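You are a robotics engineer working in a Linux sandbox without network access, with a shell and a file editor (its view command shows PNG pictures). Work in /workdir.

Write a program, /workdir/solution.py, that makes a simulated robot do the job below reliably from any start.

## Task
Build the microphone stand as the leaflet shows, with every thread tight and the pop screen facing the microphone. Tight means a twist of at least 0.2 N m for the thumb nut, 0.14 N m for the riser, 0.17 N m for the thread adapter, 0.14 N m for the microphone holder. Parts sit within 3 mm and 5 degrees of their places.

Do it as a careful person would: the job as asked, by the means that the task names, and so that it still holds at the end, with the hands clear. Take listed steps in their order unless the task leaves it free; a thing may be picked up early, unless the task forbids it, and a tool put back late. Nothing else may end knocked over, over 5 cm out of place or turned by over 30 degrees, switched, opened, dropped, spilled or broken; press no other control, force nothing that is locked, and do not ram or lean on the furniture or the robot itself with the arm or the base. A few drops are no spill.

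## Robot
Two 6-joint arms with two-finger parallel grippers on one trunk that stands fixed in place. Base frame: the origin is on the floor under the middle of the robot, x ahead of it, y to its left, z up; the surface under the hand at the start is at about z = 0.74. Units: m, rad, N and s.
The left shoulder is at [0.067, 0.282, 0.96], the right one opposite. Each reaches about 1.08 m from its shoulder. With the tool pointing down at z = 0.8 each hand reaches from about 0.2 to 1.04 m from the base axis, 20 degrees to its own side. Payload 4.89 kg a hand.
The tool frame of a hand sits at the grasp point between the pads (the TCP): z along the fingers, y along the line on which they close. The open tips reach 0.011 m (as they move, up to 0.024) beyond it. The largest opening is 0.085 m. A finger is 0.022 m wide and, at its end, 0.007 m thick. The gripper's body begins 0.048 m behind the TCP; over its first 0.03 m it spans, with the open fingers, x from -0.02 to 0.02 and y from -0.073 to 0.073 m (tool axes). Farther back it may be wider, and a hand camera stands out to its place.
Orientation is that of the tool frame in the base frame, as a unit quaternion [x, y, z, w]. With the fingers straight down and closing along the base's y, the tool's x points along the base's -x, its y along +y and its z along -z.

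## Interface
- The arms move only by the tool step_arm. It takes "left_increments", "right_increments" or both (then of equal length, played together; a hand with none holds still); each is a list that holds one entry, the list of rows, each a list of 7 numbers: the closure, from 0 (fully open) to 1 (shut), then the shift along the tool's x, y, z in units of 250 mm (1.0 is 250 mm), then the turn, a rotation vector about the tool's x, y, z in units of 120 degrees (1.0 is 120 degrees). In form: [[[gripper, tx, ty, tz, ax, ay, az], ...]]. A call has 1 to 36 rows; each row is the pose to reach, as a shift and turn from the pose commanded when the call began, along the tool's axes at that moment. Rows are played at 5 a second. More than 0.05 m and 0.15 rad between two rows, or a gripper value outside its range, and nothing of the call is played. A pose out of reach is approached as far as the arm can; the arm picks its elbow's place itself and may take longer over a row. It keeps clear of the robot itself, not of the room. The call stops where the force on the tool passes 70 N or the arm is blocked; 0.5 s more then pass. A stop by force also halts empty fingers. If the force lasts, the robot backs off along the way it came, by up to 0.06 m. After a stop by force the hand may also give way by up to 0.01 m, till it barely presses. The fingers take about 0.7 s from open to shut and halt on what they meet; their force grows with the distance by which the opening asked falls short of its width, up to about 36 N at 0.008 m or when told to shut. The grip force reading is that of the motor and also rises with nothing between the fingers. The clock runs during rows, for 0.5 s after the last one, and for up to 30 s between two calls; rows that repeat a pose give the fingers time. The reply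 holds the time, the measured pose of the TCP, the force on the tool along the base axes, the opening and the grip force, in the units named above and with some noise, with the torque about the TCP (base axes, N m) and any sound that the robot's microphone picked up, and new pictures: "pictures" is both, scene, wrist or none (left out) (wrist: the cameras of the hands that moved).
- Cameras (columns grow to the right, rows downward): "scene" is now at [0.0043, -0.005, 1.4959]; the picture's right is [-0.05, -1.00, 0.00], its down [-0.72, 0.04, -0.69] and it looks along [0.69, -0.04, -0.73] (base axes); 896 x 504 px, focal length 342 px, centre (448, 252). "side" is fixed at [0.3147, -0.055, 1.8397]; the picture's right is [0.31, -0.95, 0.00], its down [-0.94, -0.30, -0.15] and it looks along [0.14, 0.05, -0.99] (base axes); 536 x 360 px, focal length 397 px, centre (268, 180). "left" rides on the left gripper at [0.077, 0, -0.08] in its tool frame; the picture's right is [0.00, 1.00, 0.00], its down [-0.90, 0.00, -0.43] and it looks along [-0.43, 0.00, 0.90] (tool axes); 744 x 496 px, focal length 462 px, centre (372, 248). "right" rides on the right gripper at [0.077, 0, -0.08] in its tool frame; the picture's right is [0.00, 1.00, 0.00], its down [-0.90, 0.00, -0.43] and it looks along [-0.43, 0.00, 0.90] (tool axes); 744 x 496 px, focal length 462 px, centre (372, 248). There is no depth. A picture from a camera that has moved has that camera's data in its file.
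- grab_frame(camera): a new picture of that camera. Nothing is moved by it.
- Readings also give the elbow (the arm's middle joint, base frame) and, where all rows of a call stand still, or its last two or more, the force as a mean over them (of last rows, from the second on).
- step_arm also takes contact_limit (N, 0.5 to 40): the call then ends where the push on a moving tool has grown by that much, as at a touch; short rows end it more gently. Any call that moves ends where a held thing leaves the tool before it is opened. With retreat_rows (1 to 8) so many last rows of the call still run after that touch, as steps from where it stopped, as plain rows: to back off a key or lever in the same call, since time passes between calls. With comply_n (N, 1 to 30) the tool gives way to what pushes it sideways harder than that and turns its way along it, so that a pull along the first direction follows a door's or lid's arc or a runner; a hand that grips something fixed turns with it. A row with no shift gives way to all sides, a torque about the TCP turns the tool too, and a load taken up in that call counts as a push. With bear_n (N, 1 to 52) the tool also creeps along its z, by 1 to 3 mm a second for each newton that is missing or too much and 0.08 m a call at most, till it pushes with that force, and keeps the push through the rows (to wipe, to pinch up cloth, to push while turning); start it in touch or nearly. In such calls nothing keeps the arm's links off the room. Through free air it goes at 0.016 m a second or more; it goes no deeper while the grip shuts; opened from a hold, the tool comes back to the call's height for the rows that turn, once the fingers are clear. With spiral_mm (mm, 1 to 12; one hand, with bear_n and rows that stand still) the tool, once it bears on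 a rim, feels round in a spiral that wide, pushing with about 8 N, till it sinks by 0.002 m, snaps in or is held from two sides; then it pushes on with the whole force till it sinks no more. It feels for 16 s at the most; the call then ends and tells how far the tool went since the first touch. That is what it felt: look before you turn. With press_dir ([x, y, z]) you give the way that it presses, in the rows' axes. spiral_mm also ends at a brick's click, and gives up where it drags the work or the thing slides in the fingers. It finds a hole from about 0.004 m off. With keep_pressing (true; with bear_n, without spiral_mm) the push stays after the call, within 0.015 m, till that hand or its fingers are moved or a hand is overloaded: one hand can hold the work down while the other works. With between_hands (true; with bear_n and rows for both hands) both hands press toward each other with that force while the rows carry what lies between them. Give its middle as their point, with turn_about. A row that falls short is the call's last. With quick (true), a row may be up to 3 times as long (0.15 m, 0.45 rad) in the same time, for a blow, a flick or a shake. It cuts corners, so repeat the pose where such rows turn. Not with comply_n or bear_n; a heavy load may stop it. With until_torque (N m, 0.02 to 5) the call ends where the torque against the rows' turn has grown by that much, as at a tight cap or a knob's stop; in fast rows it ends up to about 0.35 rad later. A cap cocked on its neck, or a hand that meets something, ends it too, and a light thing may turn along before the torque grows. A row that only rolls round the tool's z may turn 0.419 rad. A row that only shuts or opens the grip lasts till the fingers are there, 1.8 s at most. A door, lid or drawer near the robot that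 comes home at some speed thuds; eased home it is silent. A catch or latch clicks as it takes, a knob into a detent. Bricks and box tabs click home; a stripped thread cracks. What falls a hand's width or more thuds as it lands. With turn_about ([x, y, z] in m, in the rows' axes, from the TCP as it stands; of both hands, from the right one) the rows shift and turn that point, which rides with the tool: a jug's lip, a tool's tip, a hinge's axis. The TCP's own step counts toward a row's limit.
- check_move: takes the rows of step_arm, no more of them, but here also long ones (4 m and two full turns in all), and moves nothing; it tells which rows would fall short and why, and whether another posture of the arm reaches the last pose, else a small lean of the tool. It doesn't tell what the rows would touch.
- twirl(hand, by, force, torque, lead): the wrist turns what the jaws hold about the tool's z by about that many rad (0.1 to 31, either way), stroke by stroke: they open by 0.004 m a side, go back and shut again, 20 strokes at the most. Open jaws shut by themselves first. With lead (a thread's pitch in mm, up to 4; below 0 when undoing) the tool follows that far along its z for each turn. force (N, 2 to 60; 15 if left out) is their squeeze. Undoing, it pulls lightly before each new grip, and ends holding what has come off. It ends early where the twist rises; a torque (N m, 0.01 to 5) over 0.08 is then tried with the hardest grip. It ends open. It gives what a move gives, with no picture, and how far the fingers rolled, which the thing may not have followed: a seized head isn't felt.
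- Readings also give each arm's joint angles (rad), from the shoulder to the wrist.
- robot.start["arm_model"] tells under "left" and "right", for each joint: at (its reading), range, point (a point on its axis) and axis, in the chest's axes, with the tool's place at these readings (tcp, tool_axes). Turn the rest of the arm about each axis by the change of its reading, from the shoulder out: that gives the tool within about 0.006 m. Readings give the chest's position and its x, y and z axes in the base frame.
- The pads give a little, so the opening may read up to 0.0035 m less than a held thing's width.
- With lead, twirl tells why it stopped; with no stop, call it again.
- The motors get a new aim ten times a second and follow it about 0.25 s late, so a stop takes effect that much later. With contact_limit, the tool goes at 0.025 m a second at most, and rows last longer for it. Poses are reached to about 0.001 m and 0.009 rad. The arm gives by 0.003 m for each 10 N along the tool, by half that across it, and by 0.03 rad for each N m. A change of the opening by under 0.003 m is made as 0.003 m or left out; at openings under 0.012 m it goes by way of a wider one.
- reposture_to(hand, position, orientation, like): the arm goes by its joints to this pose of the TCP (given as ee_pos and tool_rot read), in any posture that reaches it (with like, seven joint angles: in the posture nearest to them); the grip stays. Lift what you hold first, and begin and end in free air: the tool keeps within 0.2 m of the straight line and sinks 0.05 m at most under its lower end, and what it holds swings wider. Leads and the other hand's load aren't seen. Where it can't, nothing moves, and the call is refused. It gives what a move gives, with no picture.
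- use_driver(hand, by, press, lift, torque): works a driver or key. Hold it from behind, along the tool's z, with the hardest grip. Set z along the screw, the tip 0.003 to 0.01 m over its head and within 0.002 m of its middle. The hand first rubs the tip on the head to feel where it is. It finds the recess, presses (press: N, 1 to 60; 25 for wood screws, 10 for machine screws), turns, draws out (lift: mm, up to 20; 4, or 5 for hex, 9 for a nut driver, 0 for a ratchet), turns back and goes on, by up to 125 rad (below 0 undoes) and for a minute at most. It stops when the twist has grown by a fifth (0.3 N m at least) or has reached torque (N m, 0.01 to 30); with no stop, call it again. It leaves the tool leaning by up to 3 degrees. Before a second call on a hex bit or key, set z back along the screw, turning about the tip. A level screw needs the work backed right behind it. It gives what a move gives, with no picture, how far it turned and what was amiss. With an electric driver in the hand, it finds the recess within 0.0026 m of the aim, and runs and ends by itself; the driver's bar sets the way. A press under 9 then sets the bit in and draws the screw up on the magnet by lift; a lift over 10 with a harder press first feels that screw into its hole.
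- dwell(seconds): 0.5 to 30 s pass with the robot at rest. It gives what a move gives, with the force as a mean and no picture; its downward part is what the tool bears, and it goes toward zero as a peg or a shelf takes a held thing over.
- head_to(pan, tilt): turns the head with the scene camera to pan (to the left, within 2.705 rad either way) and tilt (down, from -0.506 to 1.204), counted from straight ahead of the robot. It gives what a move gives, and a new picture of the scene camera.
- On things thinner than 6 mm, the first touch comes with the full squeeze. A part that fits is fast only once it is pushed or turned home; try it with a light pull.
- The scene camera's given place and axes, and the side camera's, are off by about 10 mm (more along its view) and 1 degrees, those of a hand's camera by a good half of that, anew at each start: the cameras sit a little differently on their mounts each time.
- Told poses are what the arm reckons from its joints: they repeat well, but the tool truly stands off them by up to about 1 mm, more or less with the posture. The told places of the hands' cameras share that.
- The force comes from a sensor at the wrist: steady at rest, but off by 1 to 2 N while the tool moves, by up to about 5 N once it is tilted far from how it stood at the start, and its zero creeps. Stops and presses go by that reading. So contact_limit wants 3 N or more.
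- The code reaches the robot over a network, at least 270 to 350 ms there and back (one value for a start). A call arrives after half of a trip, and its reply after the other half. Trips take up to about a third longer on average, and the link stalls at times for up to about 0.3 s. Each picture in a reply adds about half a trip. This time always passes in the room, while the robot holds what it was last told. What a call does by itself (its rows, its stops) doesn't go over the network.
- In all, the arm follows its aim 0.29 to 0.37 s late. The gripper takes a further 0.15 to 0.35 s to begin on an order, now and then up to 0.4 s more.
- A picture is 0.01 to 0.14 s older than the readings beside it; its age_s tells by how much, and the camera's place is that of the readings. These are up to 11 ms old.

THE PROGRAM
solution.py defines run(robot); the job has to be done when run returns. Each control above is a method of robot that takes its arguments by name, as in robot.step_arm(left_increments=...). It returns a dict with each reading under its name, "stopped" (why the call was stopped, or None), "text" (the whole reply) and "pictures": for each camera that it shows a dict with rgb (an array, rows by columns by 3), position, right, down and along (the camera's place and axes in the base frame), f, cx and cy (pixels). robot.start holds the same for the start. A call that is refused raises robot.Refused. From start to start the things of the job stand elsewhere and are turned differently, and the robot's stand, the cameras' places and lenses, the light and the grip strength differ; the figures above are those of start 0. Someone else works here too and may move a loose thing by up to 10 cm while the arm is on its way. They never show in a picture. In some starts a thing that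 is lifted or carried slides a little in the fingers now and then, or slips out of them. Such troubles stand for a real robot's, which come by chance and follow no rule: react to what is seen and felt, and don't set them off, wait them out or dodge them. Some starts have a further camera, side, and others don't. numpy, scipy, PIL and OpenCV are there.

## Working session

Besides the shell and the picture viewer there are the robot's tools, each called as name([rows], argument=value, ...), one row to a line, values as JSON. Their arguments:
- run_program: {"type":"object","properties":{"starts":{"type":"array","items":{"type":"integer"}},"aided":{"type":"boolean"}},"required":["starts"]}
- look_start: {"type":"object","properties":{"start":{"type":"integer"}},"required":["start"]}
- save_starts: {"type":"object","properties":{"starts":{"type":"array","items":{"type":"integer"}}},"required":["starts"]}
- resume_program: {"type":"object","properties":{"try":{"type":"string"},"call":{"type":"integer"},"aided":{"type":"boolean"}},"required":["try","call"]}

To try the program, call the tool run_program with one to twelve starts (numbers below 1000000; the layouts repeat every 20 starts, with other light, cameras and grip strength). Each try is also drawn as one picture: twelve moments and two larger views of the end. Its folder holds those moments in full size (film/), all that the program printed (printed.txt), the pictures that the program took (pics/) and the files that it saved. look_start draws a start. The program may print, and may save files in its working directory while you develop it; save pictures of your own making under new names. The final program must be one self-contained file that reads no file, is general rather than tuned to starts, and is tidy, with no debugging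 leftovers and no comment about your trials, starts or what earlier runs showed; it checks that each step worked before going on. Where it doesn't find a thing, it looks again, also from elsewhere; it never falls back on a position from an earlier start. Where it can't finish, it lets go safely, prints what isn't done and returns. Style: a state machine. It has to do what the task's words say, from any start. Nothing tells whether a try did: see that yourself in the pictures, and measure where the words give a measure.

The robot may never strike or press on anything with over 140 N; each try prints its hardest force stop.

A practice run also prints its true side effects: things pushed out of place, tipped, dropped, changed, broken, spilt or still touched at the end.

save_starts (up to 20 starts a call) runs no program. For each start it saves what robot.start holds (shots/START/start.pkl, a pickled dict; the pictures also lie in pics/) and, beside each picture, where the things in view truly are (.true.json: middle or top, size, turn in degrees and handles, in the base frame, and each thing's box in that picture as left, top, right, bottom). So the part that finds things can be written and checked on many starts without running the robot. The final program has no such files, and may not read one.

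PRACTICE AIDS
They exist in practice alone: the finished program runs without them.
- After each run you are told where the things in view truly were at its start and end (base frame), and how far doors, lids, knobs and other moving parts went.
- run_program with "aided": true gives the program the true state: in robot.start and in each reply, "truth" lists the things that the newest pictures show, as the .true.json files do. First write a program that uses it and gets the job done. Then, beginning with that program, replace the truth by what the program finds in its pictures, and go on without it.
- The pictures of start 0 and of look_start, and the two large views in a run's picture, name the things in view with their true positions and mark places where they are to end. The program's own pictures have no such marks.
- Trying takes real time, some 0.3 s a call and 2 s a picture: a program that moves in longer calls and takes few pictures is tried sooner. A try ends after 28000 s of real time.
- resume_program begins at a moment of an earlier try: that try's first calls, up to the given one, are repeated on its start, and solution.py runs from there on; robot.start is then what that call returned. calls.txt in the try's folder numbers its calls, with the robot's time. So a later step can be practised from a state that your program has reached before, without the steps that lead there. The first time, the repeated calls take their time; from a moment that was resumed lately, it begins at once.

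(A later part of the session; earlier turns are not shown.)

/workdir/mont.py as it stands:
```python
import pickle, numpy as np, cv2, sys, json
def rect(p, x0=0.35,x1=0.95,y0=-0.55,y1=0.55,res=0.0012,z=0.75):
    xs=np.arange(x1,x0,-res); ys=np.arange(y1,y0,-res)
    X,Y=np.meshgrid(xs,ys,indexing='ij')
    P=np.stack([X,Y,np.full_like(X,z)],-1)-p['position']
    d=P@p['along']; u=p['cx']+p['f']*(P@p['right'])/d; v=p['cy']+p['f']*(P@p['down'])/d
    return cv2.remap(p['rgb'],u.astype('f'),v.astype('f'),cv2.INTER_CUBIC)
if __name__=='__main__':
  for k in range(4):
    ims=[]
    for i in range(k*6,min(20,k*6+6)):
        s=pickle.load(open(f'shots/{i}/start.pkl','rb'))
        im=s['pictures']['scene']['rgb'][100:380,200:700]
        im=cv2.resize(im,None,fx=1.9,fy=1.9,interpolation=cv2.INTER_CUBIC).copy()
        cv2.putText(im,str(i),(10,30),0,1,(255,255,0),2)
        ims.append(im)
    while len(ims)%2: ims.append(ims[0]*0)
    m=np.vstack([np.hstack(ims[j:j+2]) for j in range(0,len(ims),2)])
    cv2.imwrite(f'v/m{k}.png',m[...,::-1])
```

View /workdir/v/a.png

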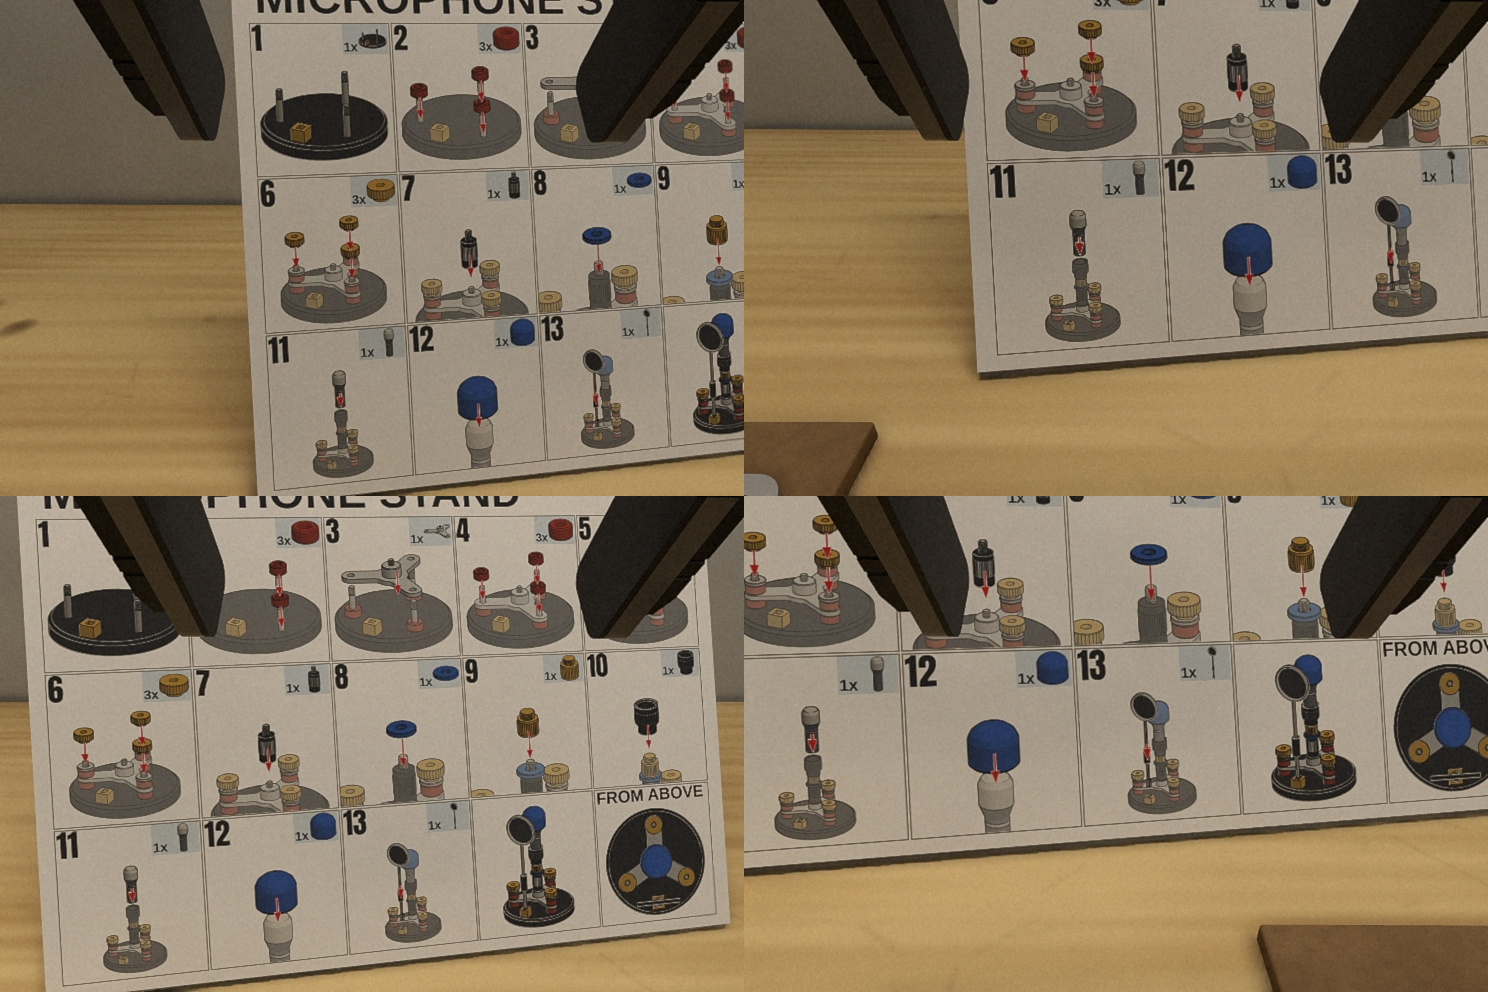

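View /workdir/v/b.png

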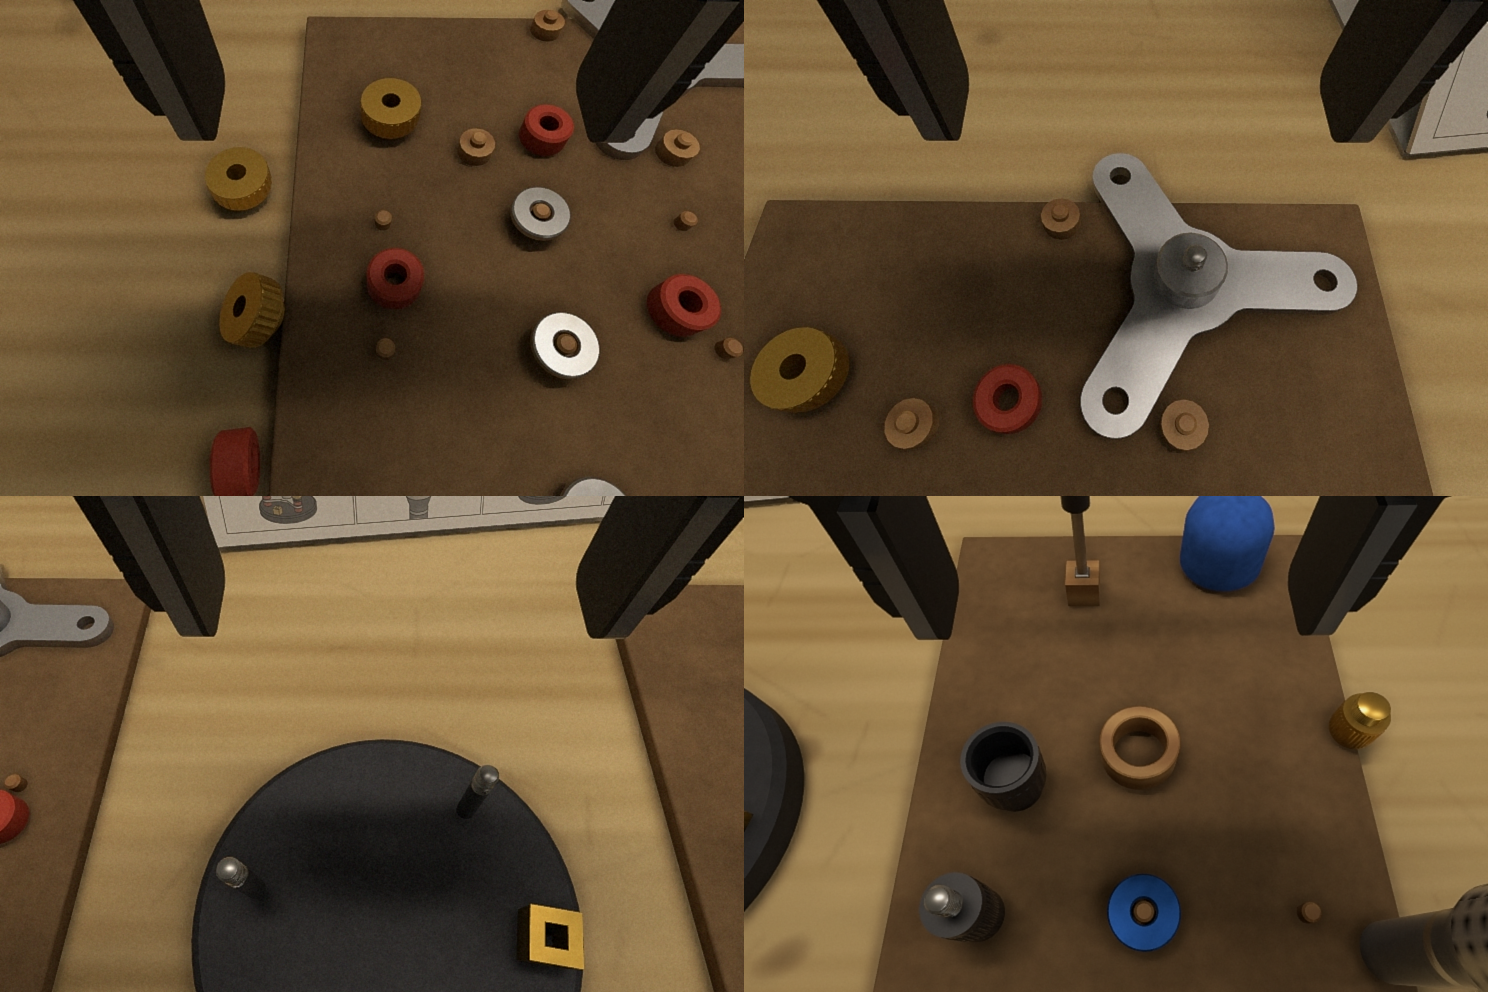

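```bash
cd /workdir && cat > exp_base.py <<'E'
import numpy as np, pickle, time, os
from scipy.spatial.transform import Rotation as Rot
DOWN=np.array([[-1.,0,0],[0,1,0],[0,0,-1]])
def Rz(a): return Rot.from_rotvec([0,0,np.radians(a)]).as_matrix()
def Ry(a): return Rot.from_rotvec([0,np.radians(a),0]).as_matrix()
def Rx(a): return Rot.from_rotvec([np.radians(a),0,0]).as_matrix()
class B:
    def __init__(s,r):
        s.r=r; s.last=r.start; s.g={'left':0,'right':0}; s.log=[]
        s.cmd={h:s.pose(h) for h in s.g}
    def pose(s,h):
        return np.array(s.last[h+'_ee_pos']),Rot.from_quat(s.last[h+'_tool_rot']).as_matrix()
    def move(s,h,p,R,g=None,pics='none',hold=2,tag='',**k):
        p0,R0=s.cmd[h]
        if g is not None: s.g[h]=g
        d=R0.T@(np.array(p)-p0); rv=Rot.from_matrix(R0.T@R).as_rotvec()
        n=int(max(np.linalg.norm(d)/0.04,np.linalg.norm(rv)/0.13))+1
        rows=[[s.g[h]]+list(d*(i/n)/0.25)+list(rv*(i/n)/np.radians(120)) for i in range(1,n+1)]
        rows+=[rows[-1]]*hold
        s.last=s.r.step_arm(**{h+'_increments':[rows]},pictures=pics,**k)
        s.cmd[h]=(np.array(p,float),R)
        p1,R1=s.pose(h)
        s.log.append(dict(h=h,p=np.array(p,float),R=R,tag=tag,reply=s.last))
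        return s.last
    def save(s,n='log.pkl'):
        pickle.dump(s.log,open(n,'wb'))
E
cat exp_base.py - > solution.py <<'E'
def run(robot):
    b=B(robot)
    print(os.getcwd(), os.path.exists('/workdir/exp_base.py'))
    t0=time.time()
    h='left'
    c=np.array([0.6,0.24,0.75])
    for yaw in (0,40,80,120,-40,-80,-120):
        b.move(h,c+[0,0,0.17],Rz(yaw)@DOWN,pics='wrist',tag='yaw')
    for d in ([0.05,0,0.17],[-0.05,0,0.17],[0,0.06,0.17],[0,-0.06,0.17],[0,0,0.25],[0,0,0.09]):
        b.move(h,c+d,DOWN,pics='wrist',tag='shift')
    for R in (Ry(25),Ry(-25),Rx(25),Rx(-25)):
        b.move(h,c+R@[0,0,0.17],R@DOWN,pics='wrist',tag='tilt')
    p=c+[0,0,0.17]
    b.move(h,p,DOWN,tag='back')
    for i in range(3): b.move(h,p,DOWN,tag='same')
    for i in range(1,8): b.move(h,p+[0.0002*i,0,0],DOWN,tag='small')
    for g in (0.25,0.5,0.75,1.0,0.0):
        b.move(h,p,DOWN,g=g,pics='wrist',hold=6,tag='grip')
    b.save()
    print(time.time()-t0)
E
```

```text
(no output)
```

run_program(starts=[0])

```text
start 0: the program ran to its end; ended at 82 s after 33 calls; force stops 0; side effects: none; picture: runs/003_start0/film.png
truly, at the start (base frame, m): stand base middle [0.563, -0.035, 0.771], turned -10.0 degrees; three-armed plate middle [0.712, 0.166, 0.763], turned 179.0 degrees; rubber bush middle [0.581, 0.205, 0.755], turned -2.0 degrees; rubber bush middle [0.592, 0.316, 0.755], turned 163.0 degrees; load washer middle [0.51, 0.255, 0.758], turned -90.0 degrees; rubber bush middle [0.603, 0.136, 0.755], turned 28.0 degrees; rubber bush middle [0.561, 0.164, 0.755], turned -166.0 degrees; load washer middle [0.565, 0.255, 0.758], turned -90.0 degrees; rubber bush middle [0.666, 0.244, 0.755], turned 80.0 degrees; rubber bush middle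 [0.526, 0.371, 0.75], turned -173.0 degrees; load washer middle [0.62, 0.255, 0.758], turned -90.0 degrees; blue collar middle [0.518, -0.279, 0.758], turned -90.0 degrees; grey microphone middle [0.502, -0.379, 0.798], turned 1.0 degrees; blue windscreen middle [0.721, -0.333, 0.771], turned -173.0 degrees; pop screen middle [0.698, -0.25, 0.865], turned -90.0 degrees; thumb nut middle [0.675, 0.316, 0.756], turned -91.0 degrees
truly, at the end (base frame, m): stand base middle [0.563, -0.035, 0.771], turned -10.0 degrees; three-armed plate middle [0.712, 0.166, 0.763], turned 179.0 degrees; rubber bush middle [0.581, 0.205, 0.755], turned -2.0 degrees; rubber bush middle [0.592, 0.316, 0.755], turned 163.0 degrees; load washer middle [0.51, 0.255, 0.758], turned -90.0 degrees; rubber bush middle [0.603, 0.136, 0.755], turned 28.0 degrees; rubber bush middle [0.561, 0.164, 0.755], turned -166.0 degrees; load washer middle [0.565, 0.255, 0.758], turned -90.0 degrees; rubber bush middle [0.666, 0.244, 0.755], turned 80.0 degrees; rubber bush middle [0.526, 0.371, 0.75], turned -173.0 degrees; load washer middle [0.62, 0.255, 0.758], turned -90.0 degrees; blue collar middle [0.518, -0.279, 0.758], turned -90.0 degrees; grey microphone middle [0.502, -0.379, 0.798], turned 1.0 degrees; blue windscreen middle [0.721, -0.333, 0.771], turned -173.0 degrees; pop screen middle [0.698, -0.25, 0.865], turned -90.0 degrees; thumb nut middle [0.675, 0.316, 0.756], turned -91.0 degrees
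/workdir/runs/003_start0 True
44.50543832778931
```

```bash
cd /workdir && cat > an1.py <<'E'
import pickle,numpy as np
from scipy.spatial.transform import Rotation as Rot
np.set_printoptions(precision=2,suppress=True,linewidth=150)
L=pickle.load(open('runs/003_start0/log.pkl','rb'))
for e in L:
    r=e['reply']; p=np.array(r['left_ee_pos']); R=Rot.from_quat(r['left_tool_rot']).as_matrix()
    s=''
    if r.get('pictures'):
        c=r['pictures']['left']; C=np.array([c['right'],c['down'],c['along']]).T
        s=f"{R.T@(c['position']-p)*1000} {Rot.from_matrix(R.T@C).as_rotvec()*1000} {c['age_s']}"
    print(e['tag'],(p-e['p'])*1000,Rot.from_matrix(R@e['R'].T).as_rotvec()*1000,r['left_finger_gap'],s)
print(L[1]['reply']['left_tool_rot'],L[1]['reply']['left_joint angles'],L[1]['reply']["left joints allow a turn about the tool's z of"])
E
python3 an1.py
```

```text
yaw [ 0.  -0.1  0.1] [0. 0. 0.] 0.0852 [ 76.4  -0.2 -80.5] [-347.91 -348.47 1541.52] 0.072
yaw [0.  0.  0.2] [ 0.    0.   -0.25] 0.0852 [ 76.7   -0.41 -80.4 ] [-348.7  -347.72 1542.22] 0.085
yaw [0.1 0.  0.3] [ 0.25  2.82 -3.97] 0.0852 [ 76.99  -0.65 -80.38] [-348.11 -349.3  1540.59] 0.075
yaw [0.2 0.  0.4] [-1.73  1.    1.71] 0.0852 [ 77.62  -0.23 -80.42] [-350.53 -349.93 1542.39] 0.087
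yaw [0.3 0.  0.4] [-3.76  1.37  2.13] 0.0852 [ 76.33  -0.05 -80.5 ] [-348.75 -348.06 1541.69] 0.089
yaw [0.4 0.  0.4] [-3.07  2.57 -1.67] 0.0852 [ 76.51   0.46 -80.6 ] [-347.45 -348.84 1541.31] 0.089
yaw [ 0.4  0.  -0.1] [-0.27  4.46  0.03] 0.0852 [ 76.99   0.4  -80.39] [-348.82 -349.26 1541.51] 0.065
shift [-0.2 -0.1  0. ] [-2.  2.  2.] 0.0852 [ 76.46  -0.11 -80.05] [-348.18 -349.37 1542.92] 0.089
shift [0.  0.7 0. ] [-2.  2.  0.] 0.0852 [ 76.26  -0.76 -80.35] [-348.51 -349.55 1540.89] 0.092
shift [0.2 0.2 0.2] [-4.  2.  0.] 0.0852 [ 76.76  -0.62 -80.34] [-349.46 -347.61 1541.52] 0.078
shift [-0.4 -0.1  0.3] [-2.  2.  0.] 0.0852 [ 76.46  -0.36 -80.45] [-348.39 -348.8  1541.33] 0.086
shift [-0.2 -0.2  0. ] [-4.  2.  0.] 0.0852 [ 76.56  -0.32 -80.45] [-349.57 -347.54 1541.88] 0.093
shift [ 0.6 -0.1  0.1] [-2.  2.  0.] 0.0852 [ 76.76  -0.26 -80.35] [-348.28 -349.32 1541.25] 0.094
tilt [0.25 0.   0.13] [-0.43 -0.73 -1.95] 0.0852 [ 76.74  -0.12 -80.76] [-346.75 -348.4  1541.02] 0.079
tilt [ 0.15  0.2  -0.17] [-1.95  0.73 -0.43] 0.0852 [ 76.56  -0.12 -80.08] [-348.64 -349.33 1541.98] 0.093
tilt [ 0.1  -0.45 -0.17] [1.22 3.47 2.82] 0.0852 [ 76.75   0.03 -80.73] [-349.89 -348.6  1543.45] 0.068
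tilt [0.   0.15 0.03] [-1.22 -0.43 -1.95] 0.0852 [ 76.63  -0.43 -80.1 ] [-348.76 -348.83 1541.26] 0.092
back [0.  0.  0.6] [ 4. -2. -2.] 0.0852 
same [0.  0.2 0.6] [ 4. -2. -2.] 0.0852 
same [0.  0.2 0.6] [ 4. -2. -2.] 0.0852 
same [0.  0.2 0.6] [ 4. -2. -2.] 0.0852 
small [-0.1  0.2  0.6] [ 4. -2. -2.] 0.0852 
small [-0.4  0.2  0.6] [ 4. -2. -2.] 0.0852 
small [0.6 0.2 0.5] [ 4. -2.  0.] 0.0852 
small [0.4 0.2 0.6] [ 4. -2.  0.] 0.0852 
small [0.2 0.2 0.6] [ 4. -2.  0.] 0.0852 
small [-0.1  0.2  0.6] [ 4. -2.  0.] 0.0852 
small [-0.2  0.2  0.6] [ 4. -2.  0.] 0.0852 
grip [0.  0.2 0.5] [ 4. -2.  0.] 0.0644 [ 76.44  -0.18 -80.45] [-347.12 -349.07 1542.88] 0.095
grip [0.  0.2 0.5] [ 4. -2.  0.] 0.0424 [ 76.44  -0.18 -80.45] [-347.12 -349.07 1542.88] 0.08
grip [0.  0.2 0.5] [ 4. -2.  0.] 0.0212 [ 76.44  -0.18 -80.45] [-347.12 -349.07 1542.88] 0.065
grip [0.  0.2 0.5] [ 4. -2.  0.] 0.0 [ 76.44  -0.18 -80.45] [-347.12 -349.07 1542.88] 0.092
grip [0.  0.2 0.5] [ 4. -2.  0.] 0.0852 [ 76.44  -0.18 -80.45] [-347.12 -349.07 1542.88] 0.089
[-0.342, 0.94, 0.0, 0.0] [0.084, 0.284, 0.0, 1.838, 2.122, 1.571, 0.782] [3.84, -2.269]
```

```bash
cd /workdir && cat > an2.py <<'E'
import pickle,numpy as np,cv2,sys
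from scipy.spatial.transform import Rotation as Rot
from scipy.optimize import least_squares
np.set_printoptions(precision=2,suppress=True,linewidth=150)
L=[e for e in pickle.load(open('runs/003_start0/log.pkl','rb')) if e['tag'] in('yaw','shift','tilt')]
V=[]
for e in L:
    r=e['reply']; c=r['pictures']['left']
    C=Rot.from_matrix(np.array([c['right'],c['down'],c['along']]).T).as_matrix()
    V.append(dict(C=C,t=c['position'],f=c['f'],im=c['rgb'],p=np.array(r['left_ee_pos']),R=Rot.from_quat(r['left_tool_rot']).as_matrix()))
# features: washers' and bushes' blobs are not enough, so match rectified patches
def proj(v,X,h=np.zeros(9)):
    C=v['C']@Rot.from_rotvec(h[:3]).as_matrix(); t=v['t']+v['C']@h[3:6]
    q=(X-t)@C; x=q[...,:2]/q[...,2:]
    x=x*(1+h[7]*(x**2).sum(-1,keepdims=True))
    return x*v['f']*(1+h[6])+[371.5,247.5]
res=0.0004
xs=np.arange(0.42,0.80,res); ys=np.arange(0.05,0.45,res)
X,Y=np.meshgrid(xs,ys,indexing='ij'); G=np.stack([X,Y,X*0+0.749],-1)
sift=cv2.SIFT_create(contrastThreshold=0.008)
ims=[]
for v in V:
    u=proj(v,G).astype('f')
    im=cv2.remap(v['im'],u[...,0],u[...,1],cv2.INTER_CUBIC); ims.append(im)
cv2.imwrite('v/a.png',cv2.resize(np.vstack([np.hstack(ims[0:3]),np.hstack([ims[6],ims[13],ims[15]])]),None,fx=.5,fy=.5,interpolation=cv2.INTER_AREA)[...,::-1])
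g=[e for e in pickle.load(open('runs/003_start0/log.pkl','rb')) if e['tag']=='grip']
cv2.imwrite('v/b.png',np.vstack([np.hstack([np.clip(g[i]['reply']['pictures']['left']['rgb'][250:]*2.0,0,255).astype('u1') for i in j]) for j in((4,0),(1,2),(3,3))])[...,::-1])
E
python3 an2.py
```

```text
(no output)
```

View /workdir/v/a.png

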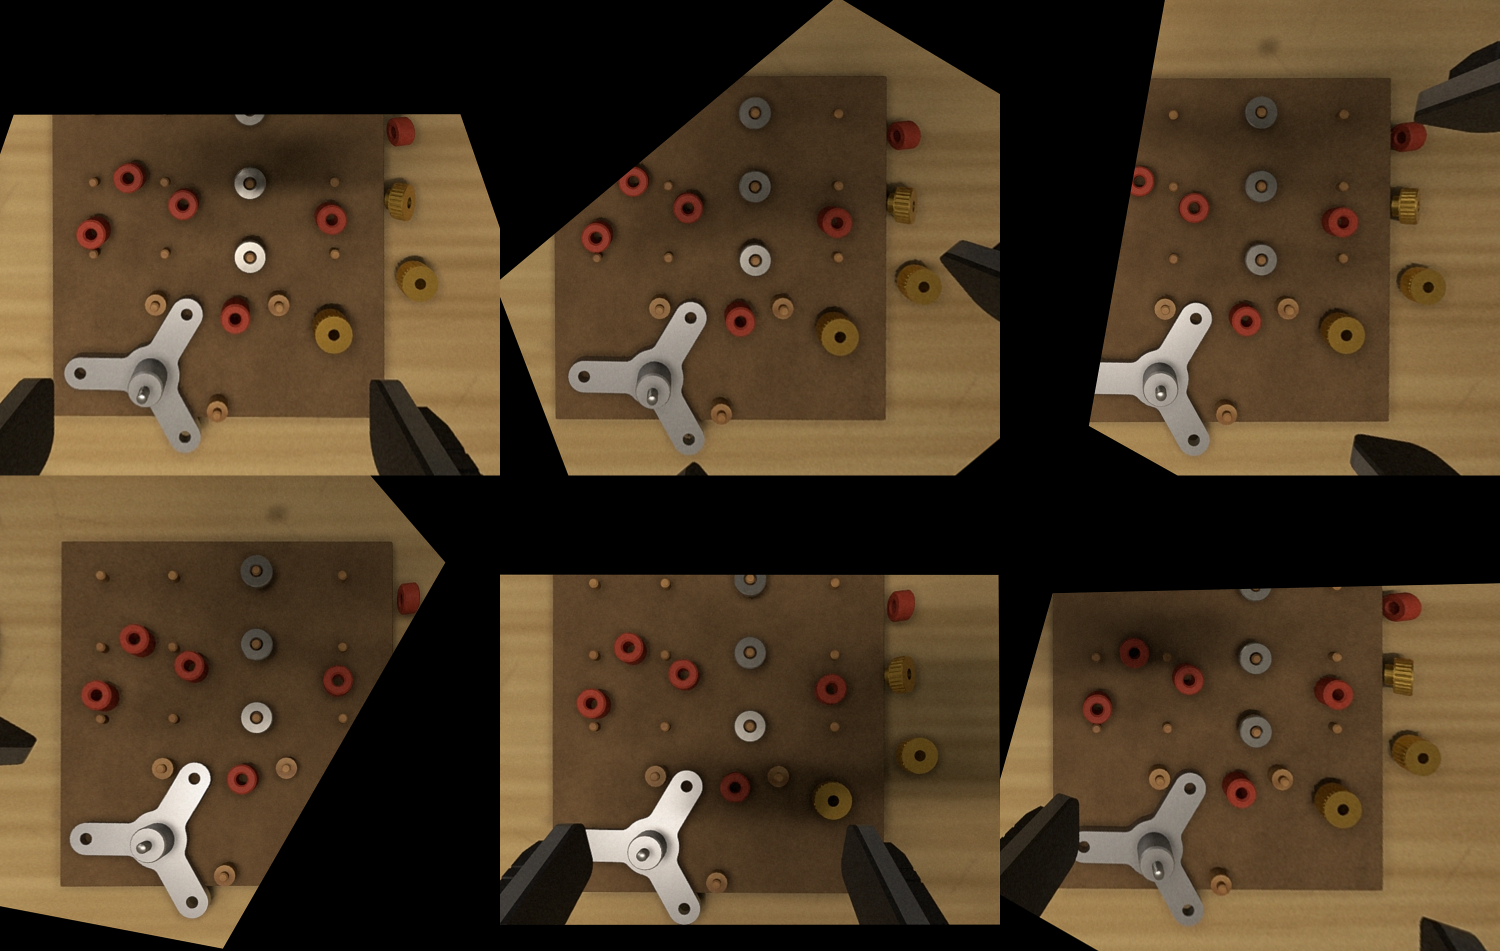

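View /workdir/v/b.png

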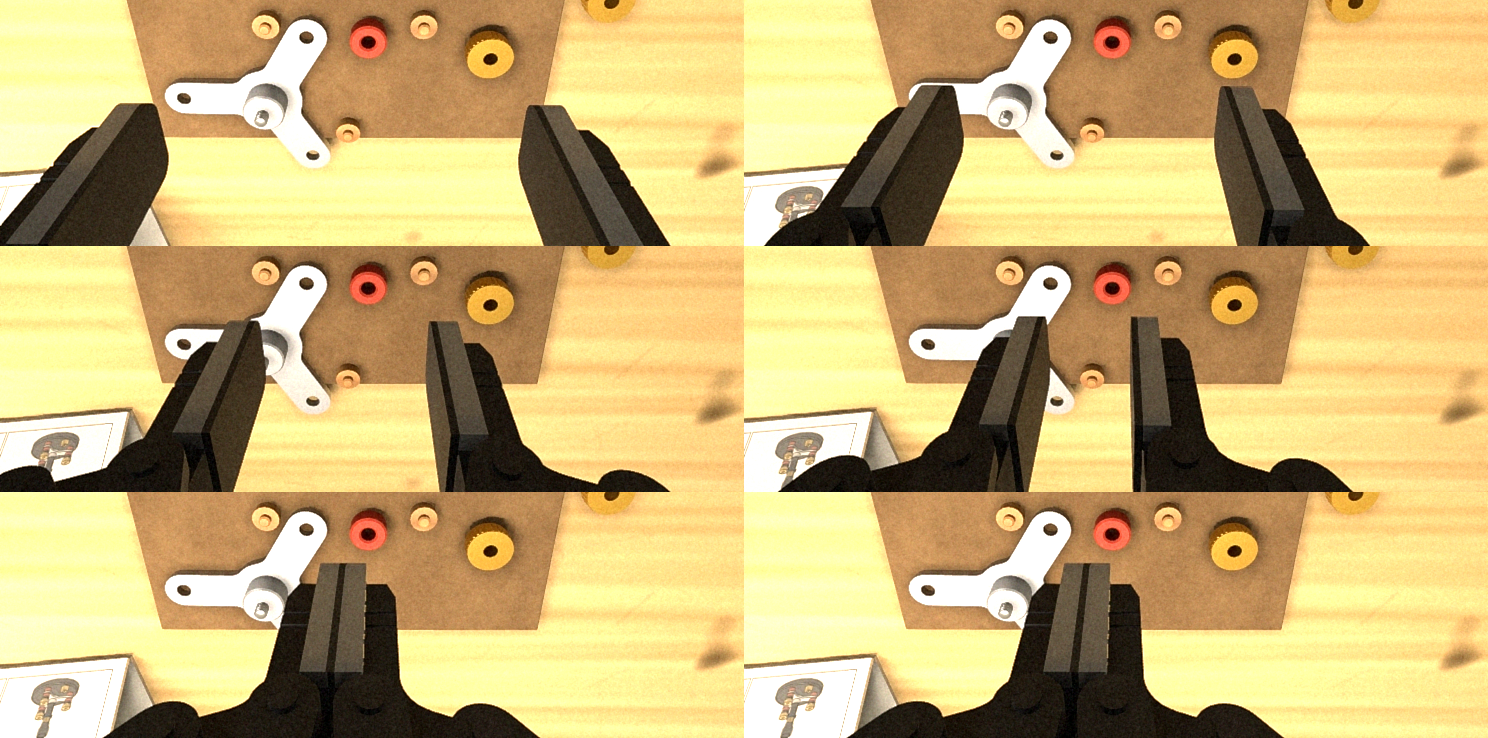

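```bash
cd /workdir && cat >> exp_base.py <<'E'
def lookpose(target,az,zen,dist,off=22):
    R=Rz(az)@Ry(-(zen-off))@DOWN
    d=R@np.array([-np.sin(np.radians(off)),0,np.cos(np.radians(off))])
    cam=np.array(target)-d*dist
    return cam-R@np.array([0.077,0,-0.08]),R
E
cat exp_base.py - > solution.py <<'E'
def run(robot):
    b=B(robot)
    def see(h,t,az,zen,d,tag):
        p,R=lookpose(t,az,zen,d); b.move(h,p,R,pics='wrist',tag=tag)
    h='right'
    b.move(h,[0.55,-0.3,1.1],DOWN)
    base=[0.563,-0.035,0.77]
    for az in (0,-45,-90,45,90): see('left',base,az,25,0.24,'baseL')
    for az in (0,-60,-110): see('left',base,az,55,0.2,'baseL')
    b.move('left',[0.6,0.2,0.95],DOWN)
    for t in ([0.712,0.166,0.76],[0.62,0.36,0.75]):
        for az,zen in ((0,55),(-70,55),(-70,25),(0,5)): see('left',t,az,zen,0.15,'partsL')
    b.move('left',[0.6,0.35,1.0],DOWN)
    for az in (0,45,90,-45): see(h,base,az,25,0.24,'baseR')
    for az in (0,60,100): see(h,base,az,55,0.2,'baseR')
    b.move(h,[0.5,-0.15,1.0],DOWN)
    for az,zen,d in ((0,25,0.25),(0,60,0.17),(-50,60,0.17),(-50,25,0.2),(0,0,0.2)): see(h,[0.56,-0.26,0.77],az,zen,d,'partsR')
    b.move(h,[0.55,-0.3,1.0],DOWN)
    for az,zen,d in ((0,55,0.17),(0,25,0.17),(60,55,0.2)): see(h,[0.61,-0.38,0.76],az,zen,d,'adapter')
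    b.move(h,[0.55,-0.35,1.0],DOWN)
    for az,zen,d in ((0,60,0.2),(50,60,0.2),(0,30,0.22)): see(h,[0.502,-0.379,0.8],az,zen,d,'mic')
    b.move(h,[0.55,-0.3,1.05],DOWN)
    for az,zen,d in ((0,60,0.3),(45,60,0.3)): see(h,[0.698,-0.25,0.85],az,zen,d,'pop')
    for az,zen,d in ((0,65,0.19),(45,65,0.19),(90,65,0.19),(90,30,0.19)): see(h,[0.698,-0.25,0.95],az,zen,d,'pop')
    b.save()
E
cat > sheet.py <<'E'
import pickle,sys,cv2,numpy as np
def sheet(ims,out,cols=2,scale=1.0):
    ims=list(ims)
    H=max(i.shape[0] for i in ims); W=max(i.shape[1] for i in ims)
    ims=[np.pad(i,((0,H-i.shape[0]),(0,W-i.shape[1]),(0,0))) for i in ims]
    while len(ims)%cols: ims.append(ims[0]*0)
    m=np.vstack([np.hstack(ims[j:j+cols]) for j in range(0,len(ims),cols)])
    if scale!=1: m=cv2.resize(m,None,fx=scale,fy=scale,interpolation=cv2.INTER_AREA if scale<1 else cv2.INTER_CUBIC)
    cv2.imwrite(out,m[...,::-1])
def gam(im,g=0.7): return (255*(im/255.)**g).astype('u1')
E
```

```text
(no output)
```

run_program(starts=[0])

```text
start 0: the program ran to its end; ended at 144 s after 47 calls; force stops 0; side effects: none; picture: runs/004_start0/film.png
truly, at the start (base frame, m): stand base middle [0.563, -0.035, 0.771], turned -10.0 degrees; three-armed plate middle [0.712, 0.166, 0.763], turned 179.0 degrees; rubber bush middle [0.581, 0.205, 0.755], turned -2.0 degrees; rubber bush middle [0.592, 0.316, 0.755], turned 163.0 degrees; load washer middle [0.51, 0.255, 0.758], turned -90.0 degrees; rubber bush middle [0.603, 0.136, 0.755], turned 28.0 degrees; rubber bush middle [0.561, 0.164, 0.755], turned -166.0 degrees; load washer middle [0.565, 0.255, 0.758], turned -90.0 degrees; rubber bush middle [0.666, 0.244, 0.755], turned 80.0 degrees; rubber bush middle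 [0.526, 0.371, 0.75], turned -173.0 degrees; load washer middle [0.62, 0.255, 0.758], turned -90.0 degrees; blue collar middle [0.518, -0.279, 0.758], turned -90.0 degrees; grey microphone middle [0.502, -0.379, 0.798], turned 1.0 degrees; blue windscreen middle [0.721, -0.333, 0.771], turned -173.0 degrees; pop screen middle [0.698, -0.25, 0.865], turned -90.0 degrees; thumb nut middle [0.675, 0.316, 0.756], turned -91.0 degrees
truly, at the end (base frame, m): stand base middle [0.563, -0.035, 0.771], turned -10.0 degrees; three-armed plate middle [0.712, 0.166, 0.763], turned 179.0 degrees; rubber bush middle [0.581, 0.205, 0.755], turned -2.0 degrees; rubber bush middle [0.592, 0.316, 0.755], turned 163.0 degrees; load washer middle [0.51, 0.255, 0.758], turned -90.0 degrees; rubber bush middle [0.603, 0.136, 0.755], turned 28.0 degrees; rubber bush middle [0.561, 0.164, 0.755], turned -166.0 degrees; load washer middle [0.565, 0.255, 0.758], turned -90.0 degrees; rubber bush middle [0.666, 0.244, 0.755], turned 80.0 degrees; rubber bush middle [0.526, 0.371, 0.75], turned -173.0 degrees; load washer middle [0.62, 0.255, 0.758], turned -90.0 degrees; blue collar middle [0.518, -0.279, 0.758], turned -90.0 degrees; grey microphone middle [0.502, -0.379, 0.798], turned 1.0 degrees; blue windscreen middle [0.721, -0.333, 0.771], turned -173.0 degrees; pop screen middle [0.698, -0.25, 0.865], turned -90.0 degrees; thumb nut middle [0.675, 0.316, 0.756], turned -91.0 degrees
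```

```bash
cd /workdir && python3 -c "
from sheet import *
L=pickle.load(open('runs/004_start0/log.pkl','rb'))
def ims(t): return [gam(e['reply']['pictures'][e['h']]['rgb'][::-1,::-1]) for e in L if e['tag']==t]
for e in L:
    er=np.linalg.norm(np.array(e['reply'][e['h']+'_ee_pos'])-e['p'])
    if er>0.002 or e['reply']['stopped']: print(e['tag'],er,e['reply']['stopped'])
c=lambda i,x=372,y=270,w=200,h=150: i[y-h:y+h,x-w:x+w]
a=ims('baseL'); p=ims('partsL'); r=ims('partsR'); d=ims('adapter'); m=ims('mic'); q=ims('pop')
sheet([c(a[5],w=250),c(p[0],w=250),c(p[4],w=250),c(r[1],w=250),c(r[2],w=250),c(d[0],w=250)],'v/a.png',2,1.6)
sheet([i[:,222:522] for i in (m[0],q[0],q[2],q[3],q[4])],'v/b.png',5,1.2)
"
```

```text
partsL 0.021533633294887226 stopped in row 9 (left hand): the arm was blocked (forearm on something outside); the commanded pose is now the measured one
partsL 0.014781575549586212 None
partsL 0.005705310620500303 None
 0.026456568182589346 None
mic 0.014179980791953099 None
mic 0.013289606180818434 None
mic 0.01406664651173493 None
 0.018639742487491527 None
pop 0.015151942611039802 None
pop 0.014537966112858555 None
pop 0.015992430367700164 None
pop 0.016422172899297097 None
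pop 0.016939227857727567 None
pop 0.017874903855002476 None
```

View /workdir/v/a.png

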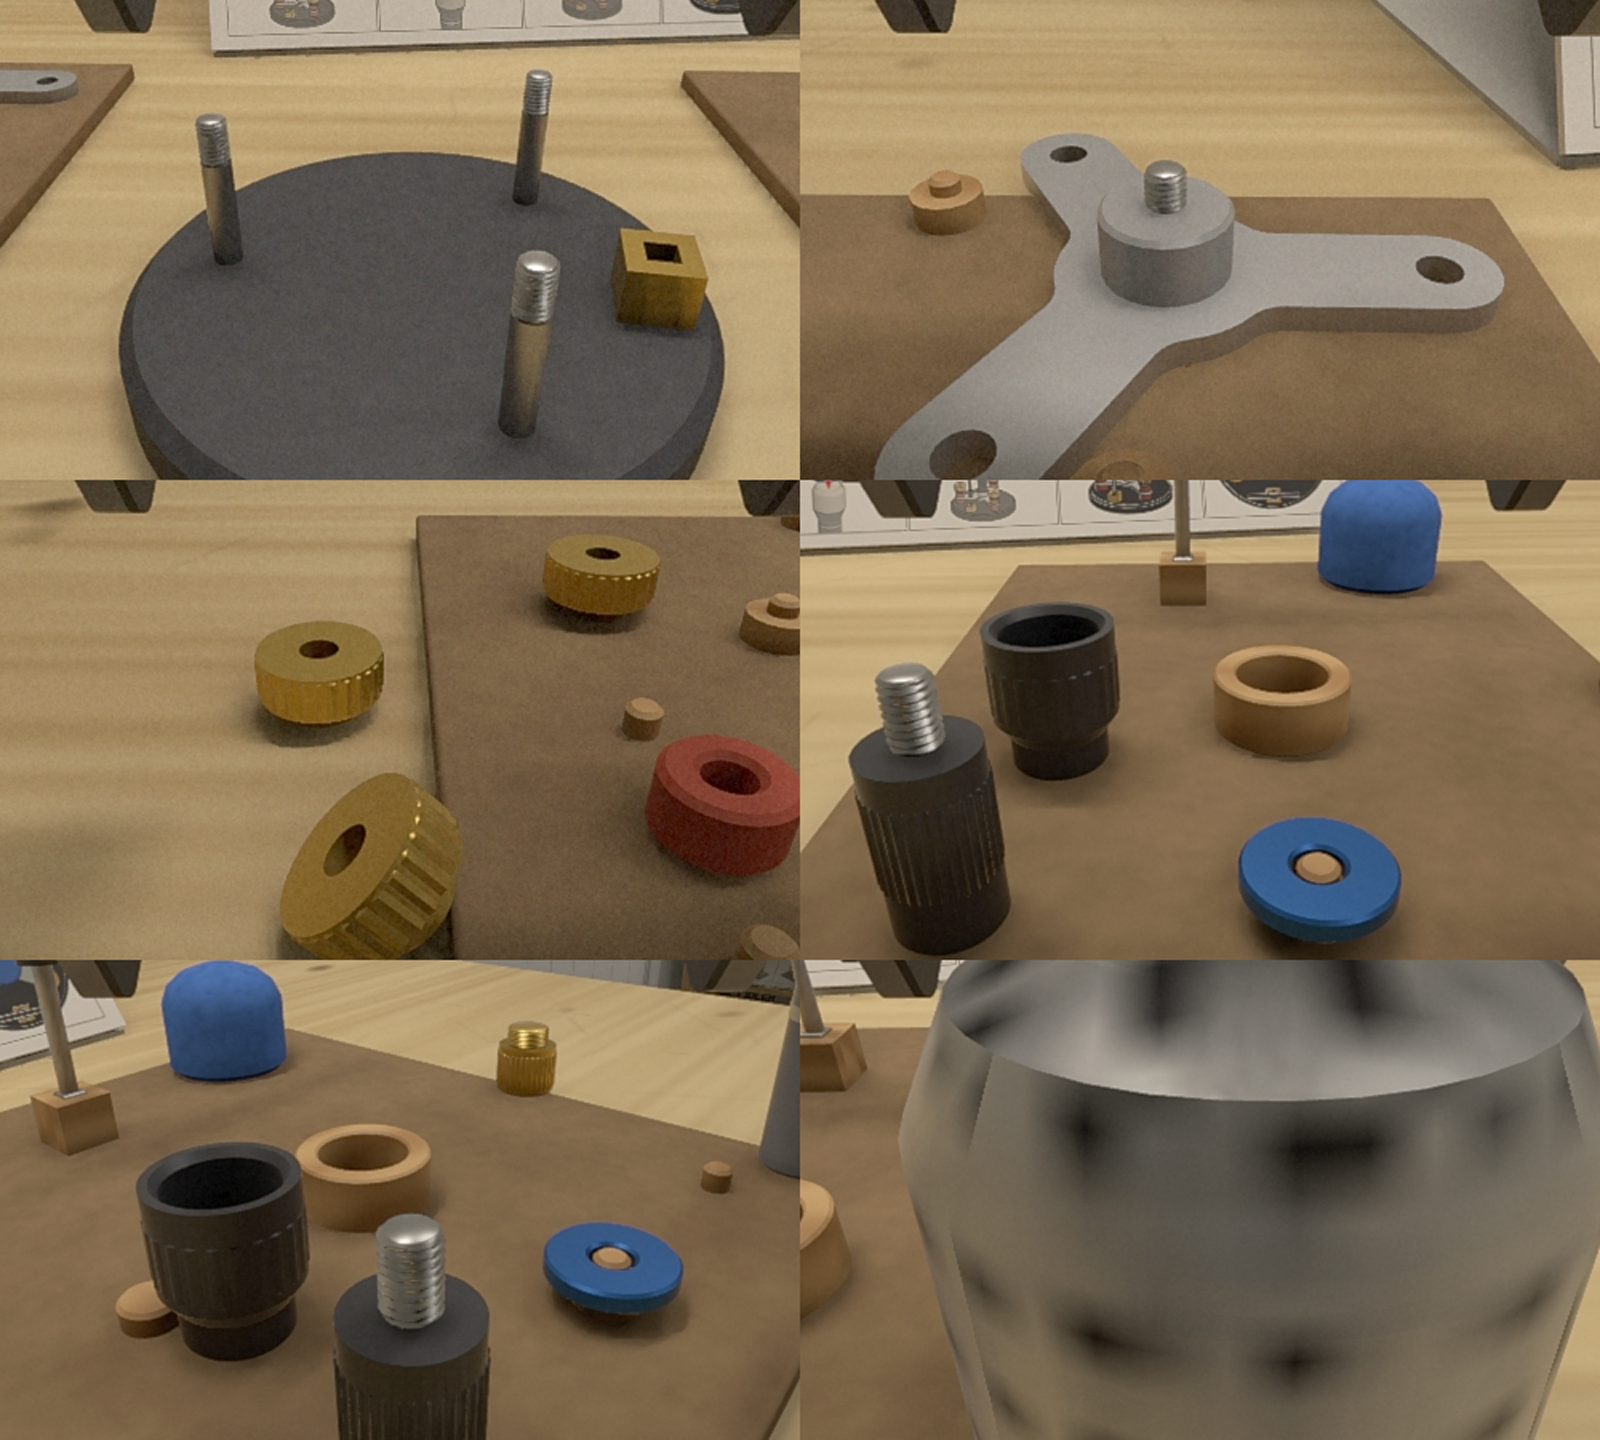

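View /workdir/v/b.png

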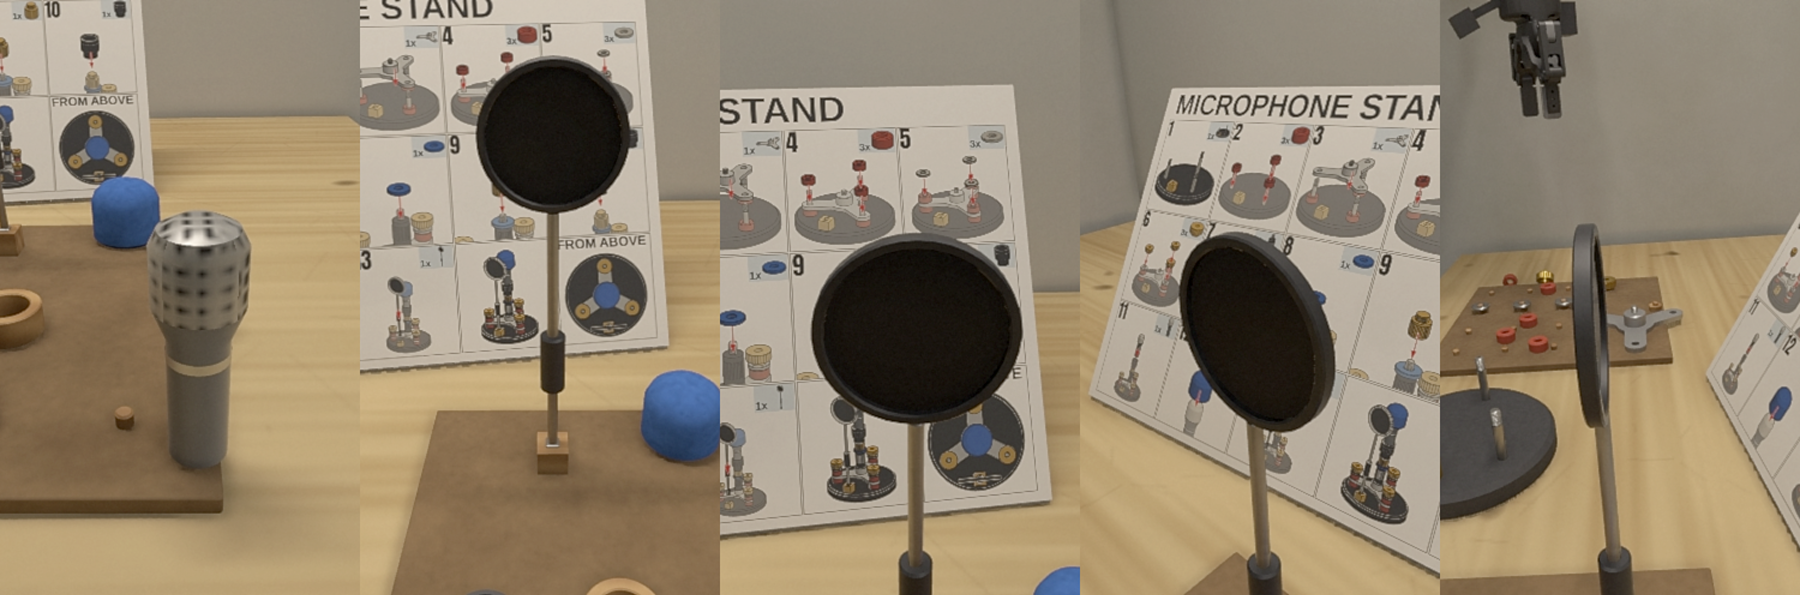

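```bash
cd /workdir && cat > an3.py <<'E'
from sheet import *
np.set_printoptions(precision=3,suppress=True,linewidth=150)
L=pickle.load(open('runs/004_start0/log.pkl','rb'))
for i,e in enumerate(L):
    er=np.linalg.norm(np.array(e['reply'][e['h']+'_ee_pos'])-e['p'])
    if e['reply']['stopped'] or (er>0.02):
        print(i,e['p'],e['R'][:,2],e['reply']['text'][:260].replace('\n',' | '),e['reply'][e['h']+'_joint angles'],e['reply'][e['h']+'_elbow'], [k for k in e['reply'] if k not in L[0]['reply']])
print([ (i,l) for i,e in enumerate(L) for l in e['reply']['text'].split('\n') if not l.startswith(('t:','left','right','chest','head'))][:6])
from mont import rect
ims=[]
for i in range(20):
    s=pickle.load(open(f'shots/{i}/start.pkl','rb'))
    im=rect(s['pictures']['scene'],0.2,1.4,-0.9,0.9,0.005,0.74)
    for y in np.arange(-0.8,0.81,0.2): cv2.line(im,(int((0.9-y)/0.005),0),(int((0.9-y)/0.005),8),(0,255,0))
    for x in np.arange(0.2,1.41,0.2): cv2.line(im,(0,int((1.4-x)/0.005)),(8,int((1.4-x)/0.005)),(0,255,0))
    ims.append(im)
sheet(ims,'v/a.png',5)
E
python3 an3.py
```

```text
15 [0.615 0.374 0.811] [ 0.186 -0.512 -0.839] t: 52.8 | left_ee_pos: [0.6095, 0.3533, 0.8074] | left_tool_rot: [0.366, 0.887, -0.109, 0.259] | left_force: [1.0, 0.4, -1.5] | left_moment: [-0.16, 0.04, -0.06] | left_finger_gap: 0.0852 | left_grip_force: 0.1 | left_joint angles: [-0.353, 0.443, 0.0, 2.279, 2.981, 1.059,  [-0.353, 0.443, 0.0, 2.279, 2.981, 1.059, -1.068] [0.2339, 0.4771, 1.3439] ["left joints allow a turn about the tool's z of", 'the left forearm leant on something, up to 48 N', 'hardest press of base, trunk or arm so far', 'stops so far', 'stopped in row 9 (left hand)']
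18 [0.6  0.35 1.  ] [ 0.  0. -1.] t: 61.6 | left_ee_pos: [0.6075, 0.3249, 0.9963] | left_tool_rot: [-0.218, 0.976, 0.001, -0.003] | left_force: [-0.1, 0.1, 0.1] | left_mean force: [-0.36, 0.33, 0.69] | left_moment: [0.01, -0.04, 0.01] | left_finger_gap: 0.0852 | left_grip_force: 0.0 | left_joint angles: [-0.0 [-0.072, 0.176, 0.0, 1.758, 1.929, 1.571, 0.368] [0.1351, 0.418, 1.3779] ["left joints allow a turn about the tool's z of", 'hardest press of base, trunk or arm so far', 'stops so far']
[(15, 'the left forearm leant on something, up to 48 N'), (15, 'hardest press of base, trunk or arm so far: 37 N'), (15, 'stops so far: 1'), (15, 'stopped in row 9 (left hand): the arm was blocked (forearm on something outside); the commanded pose is now the measured one'), (16, 'hardest press of base, trunk or arm so far: 37 N'), (16, 'stops so far: 1')]
```

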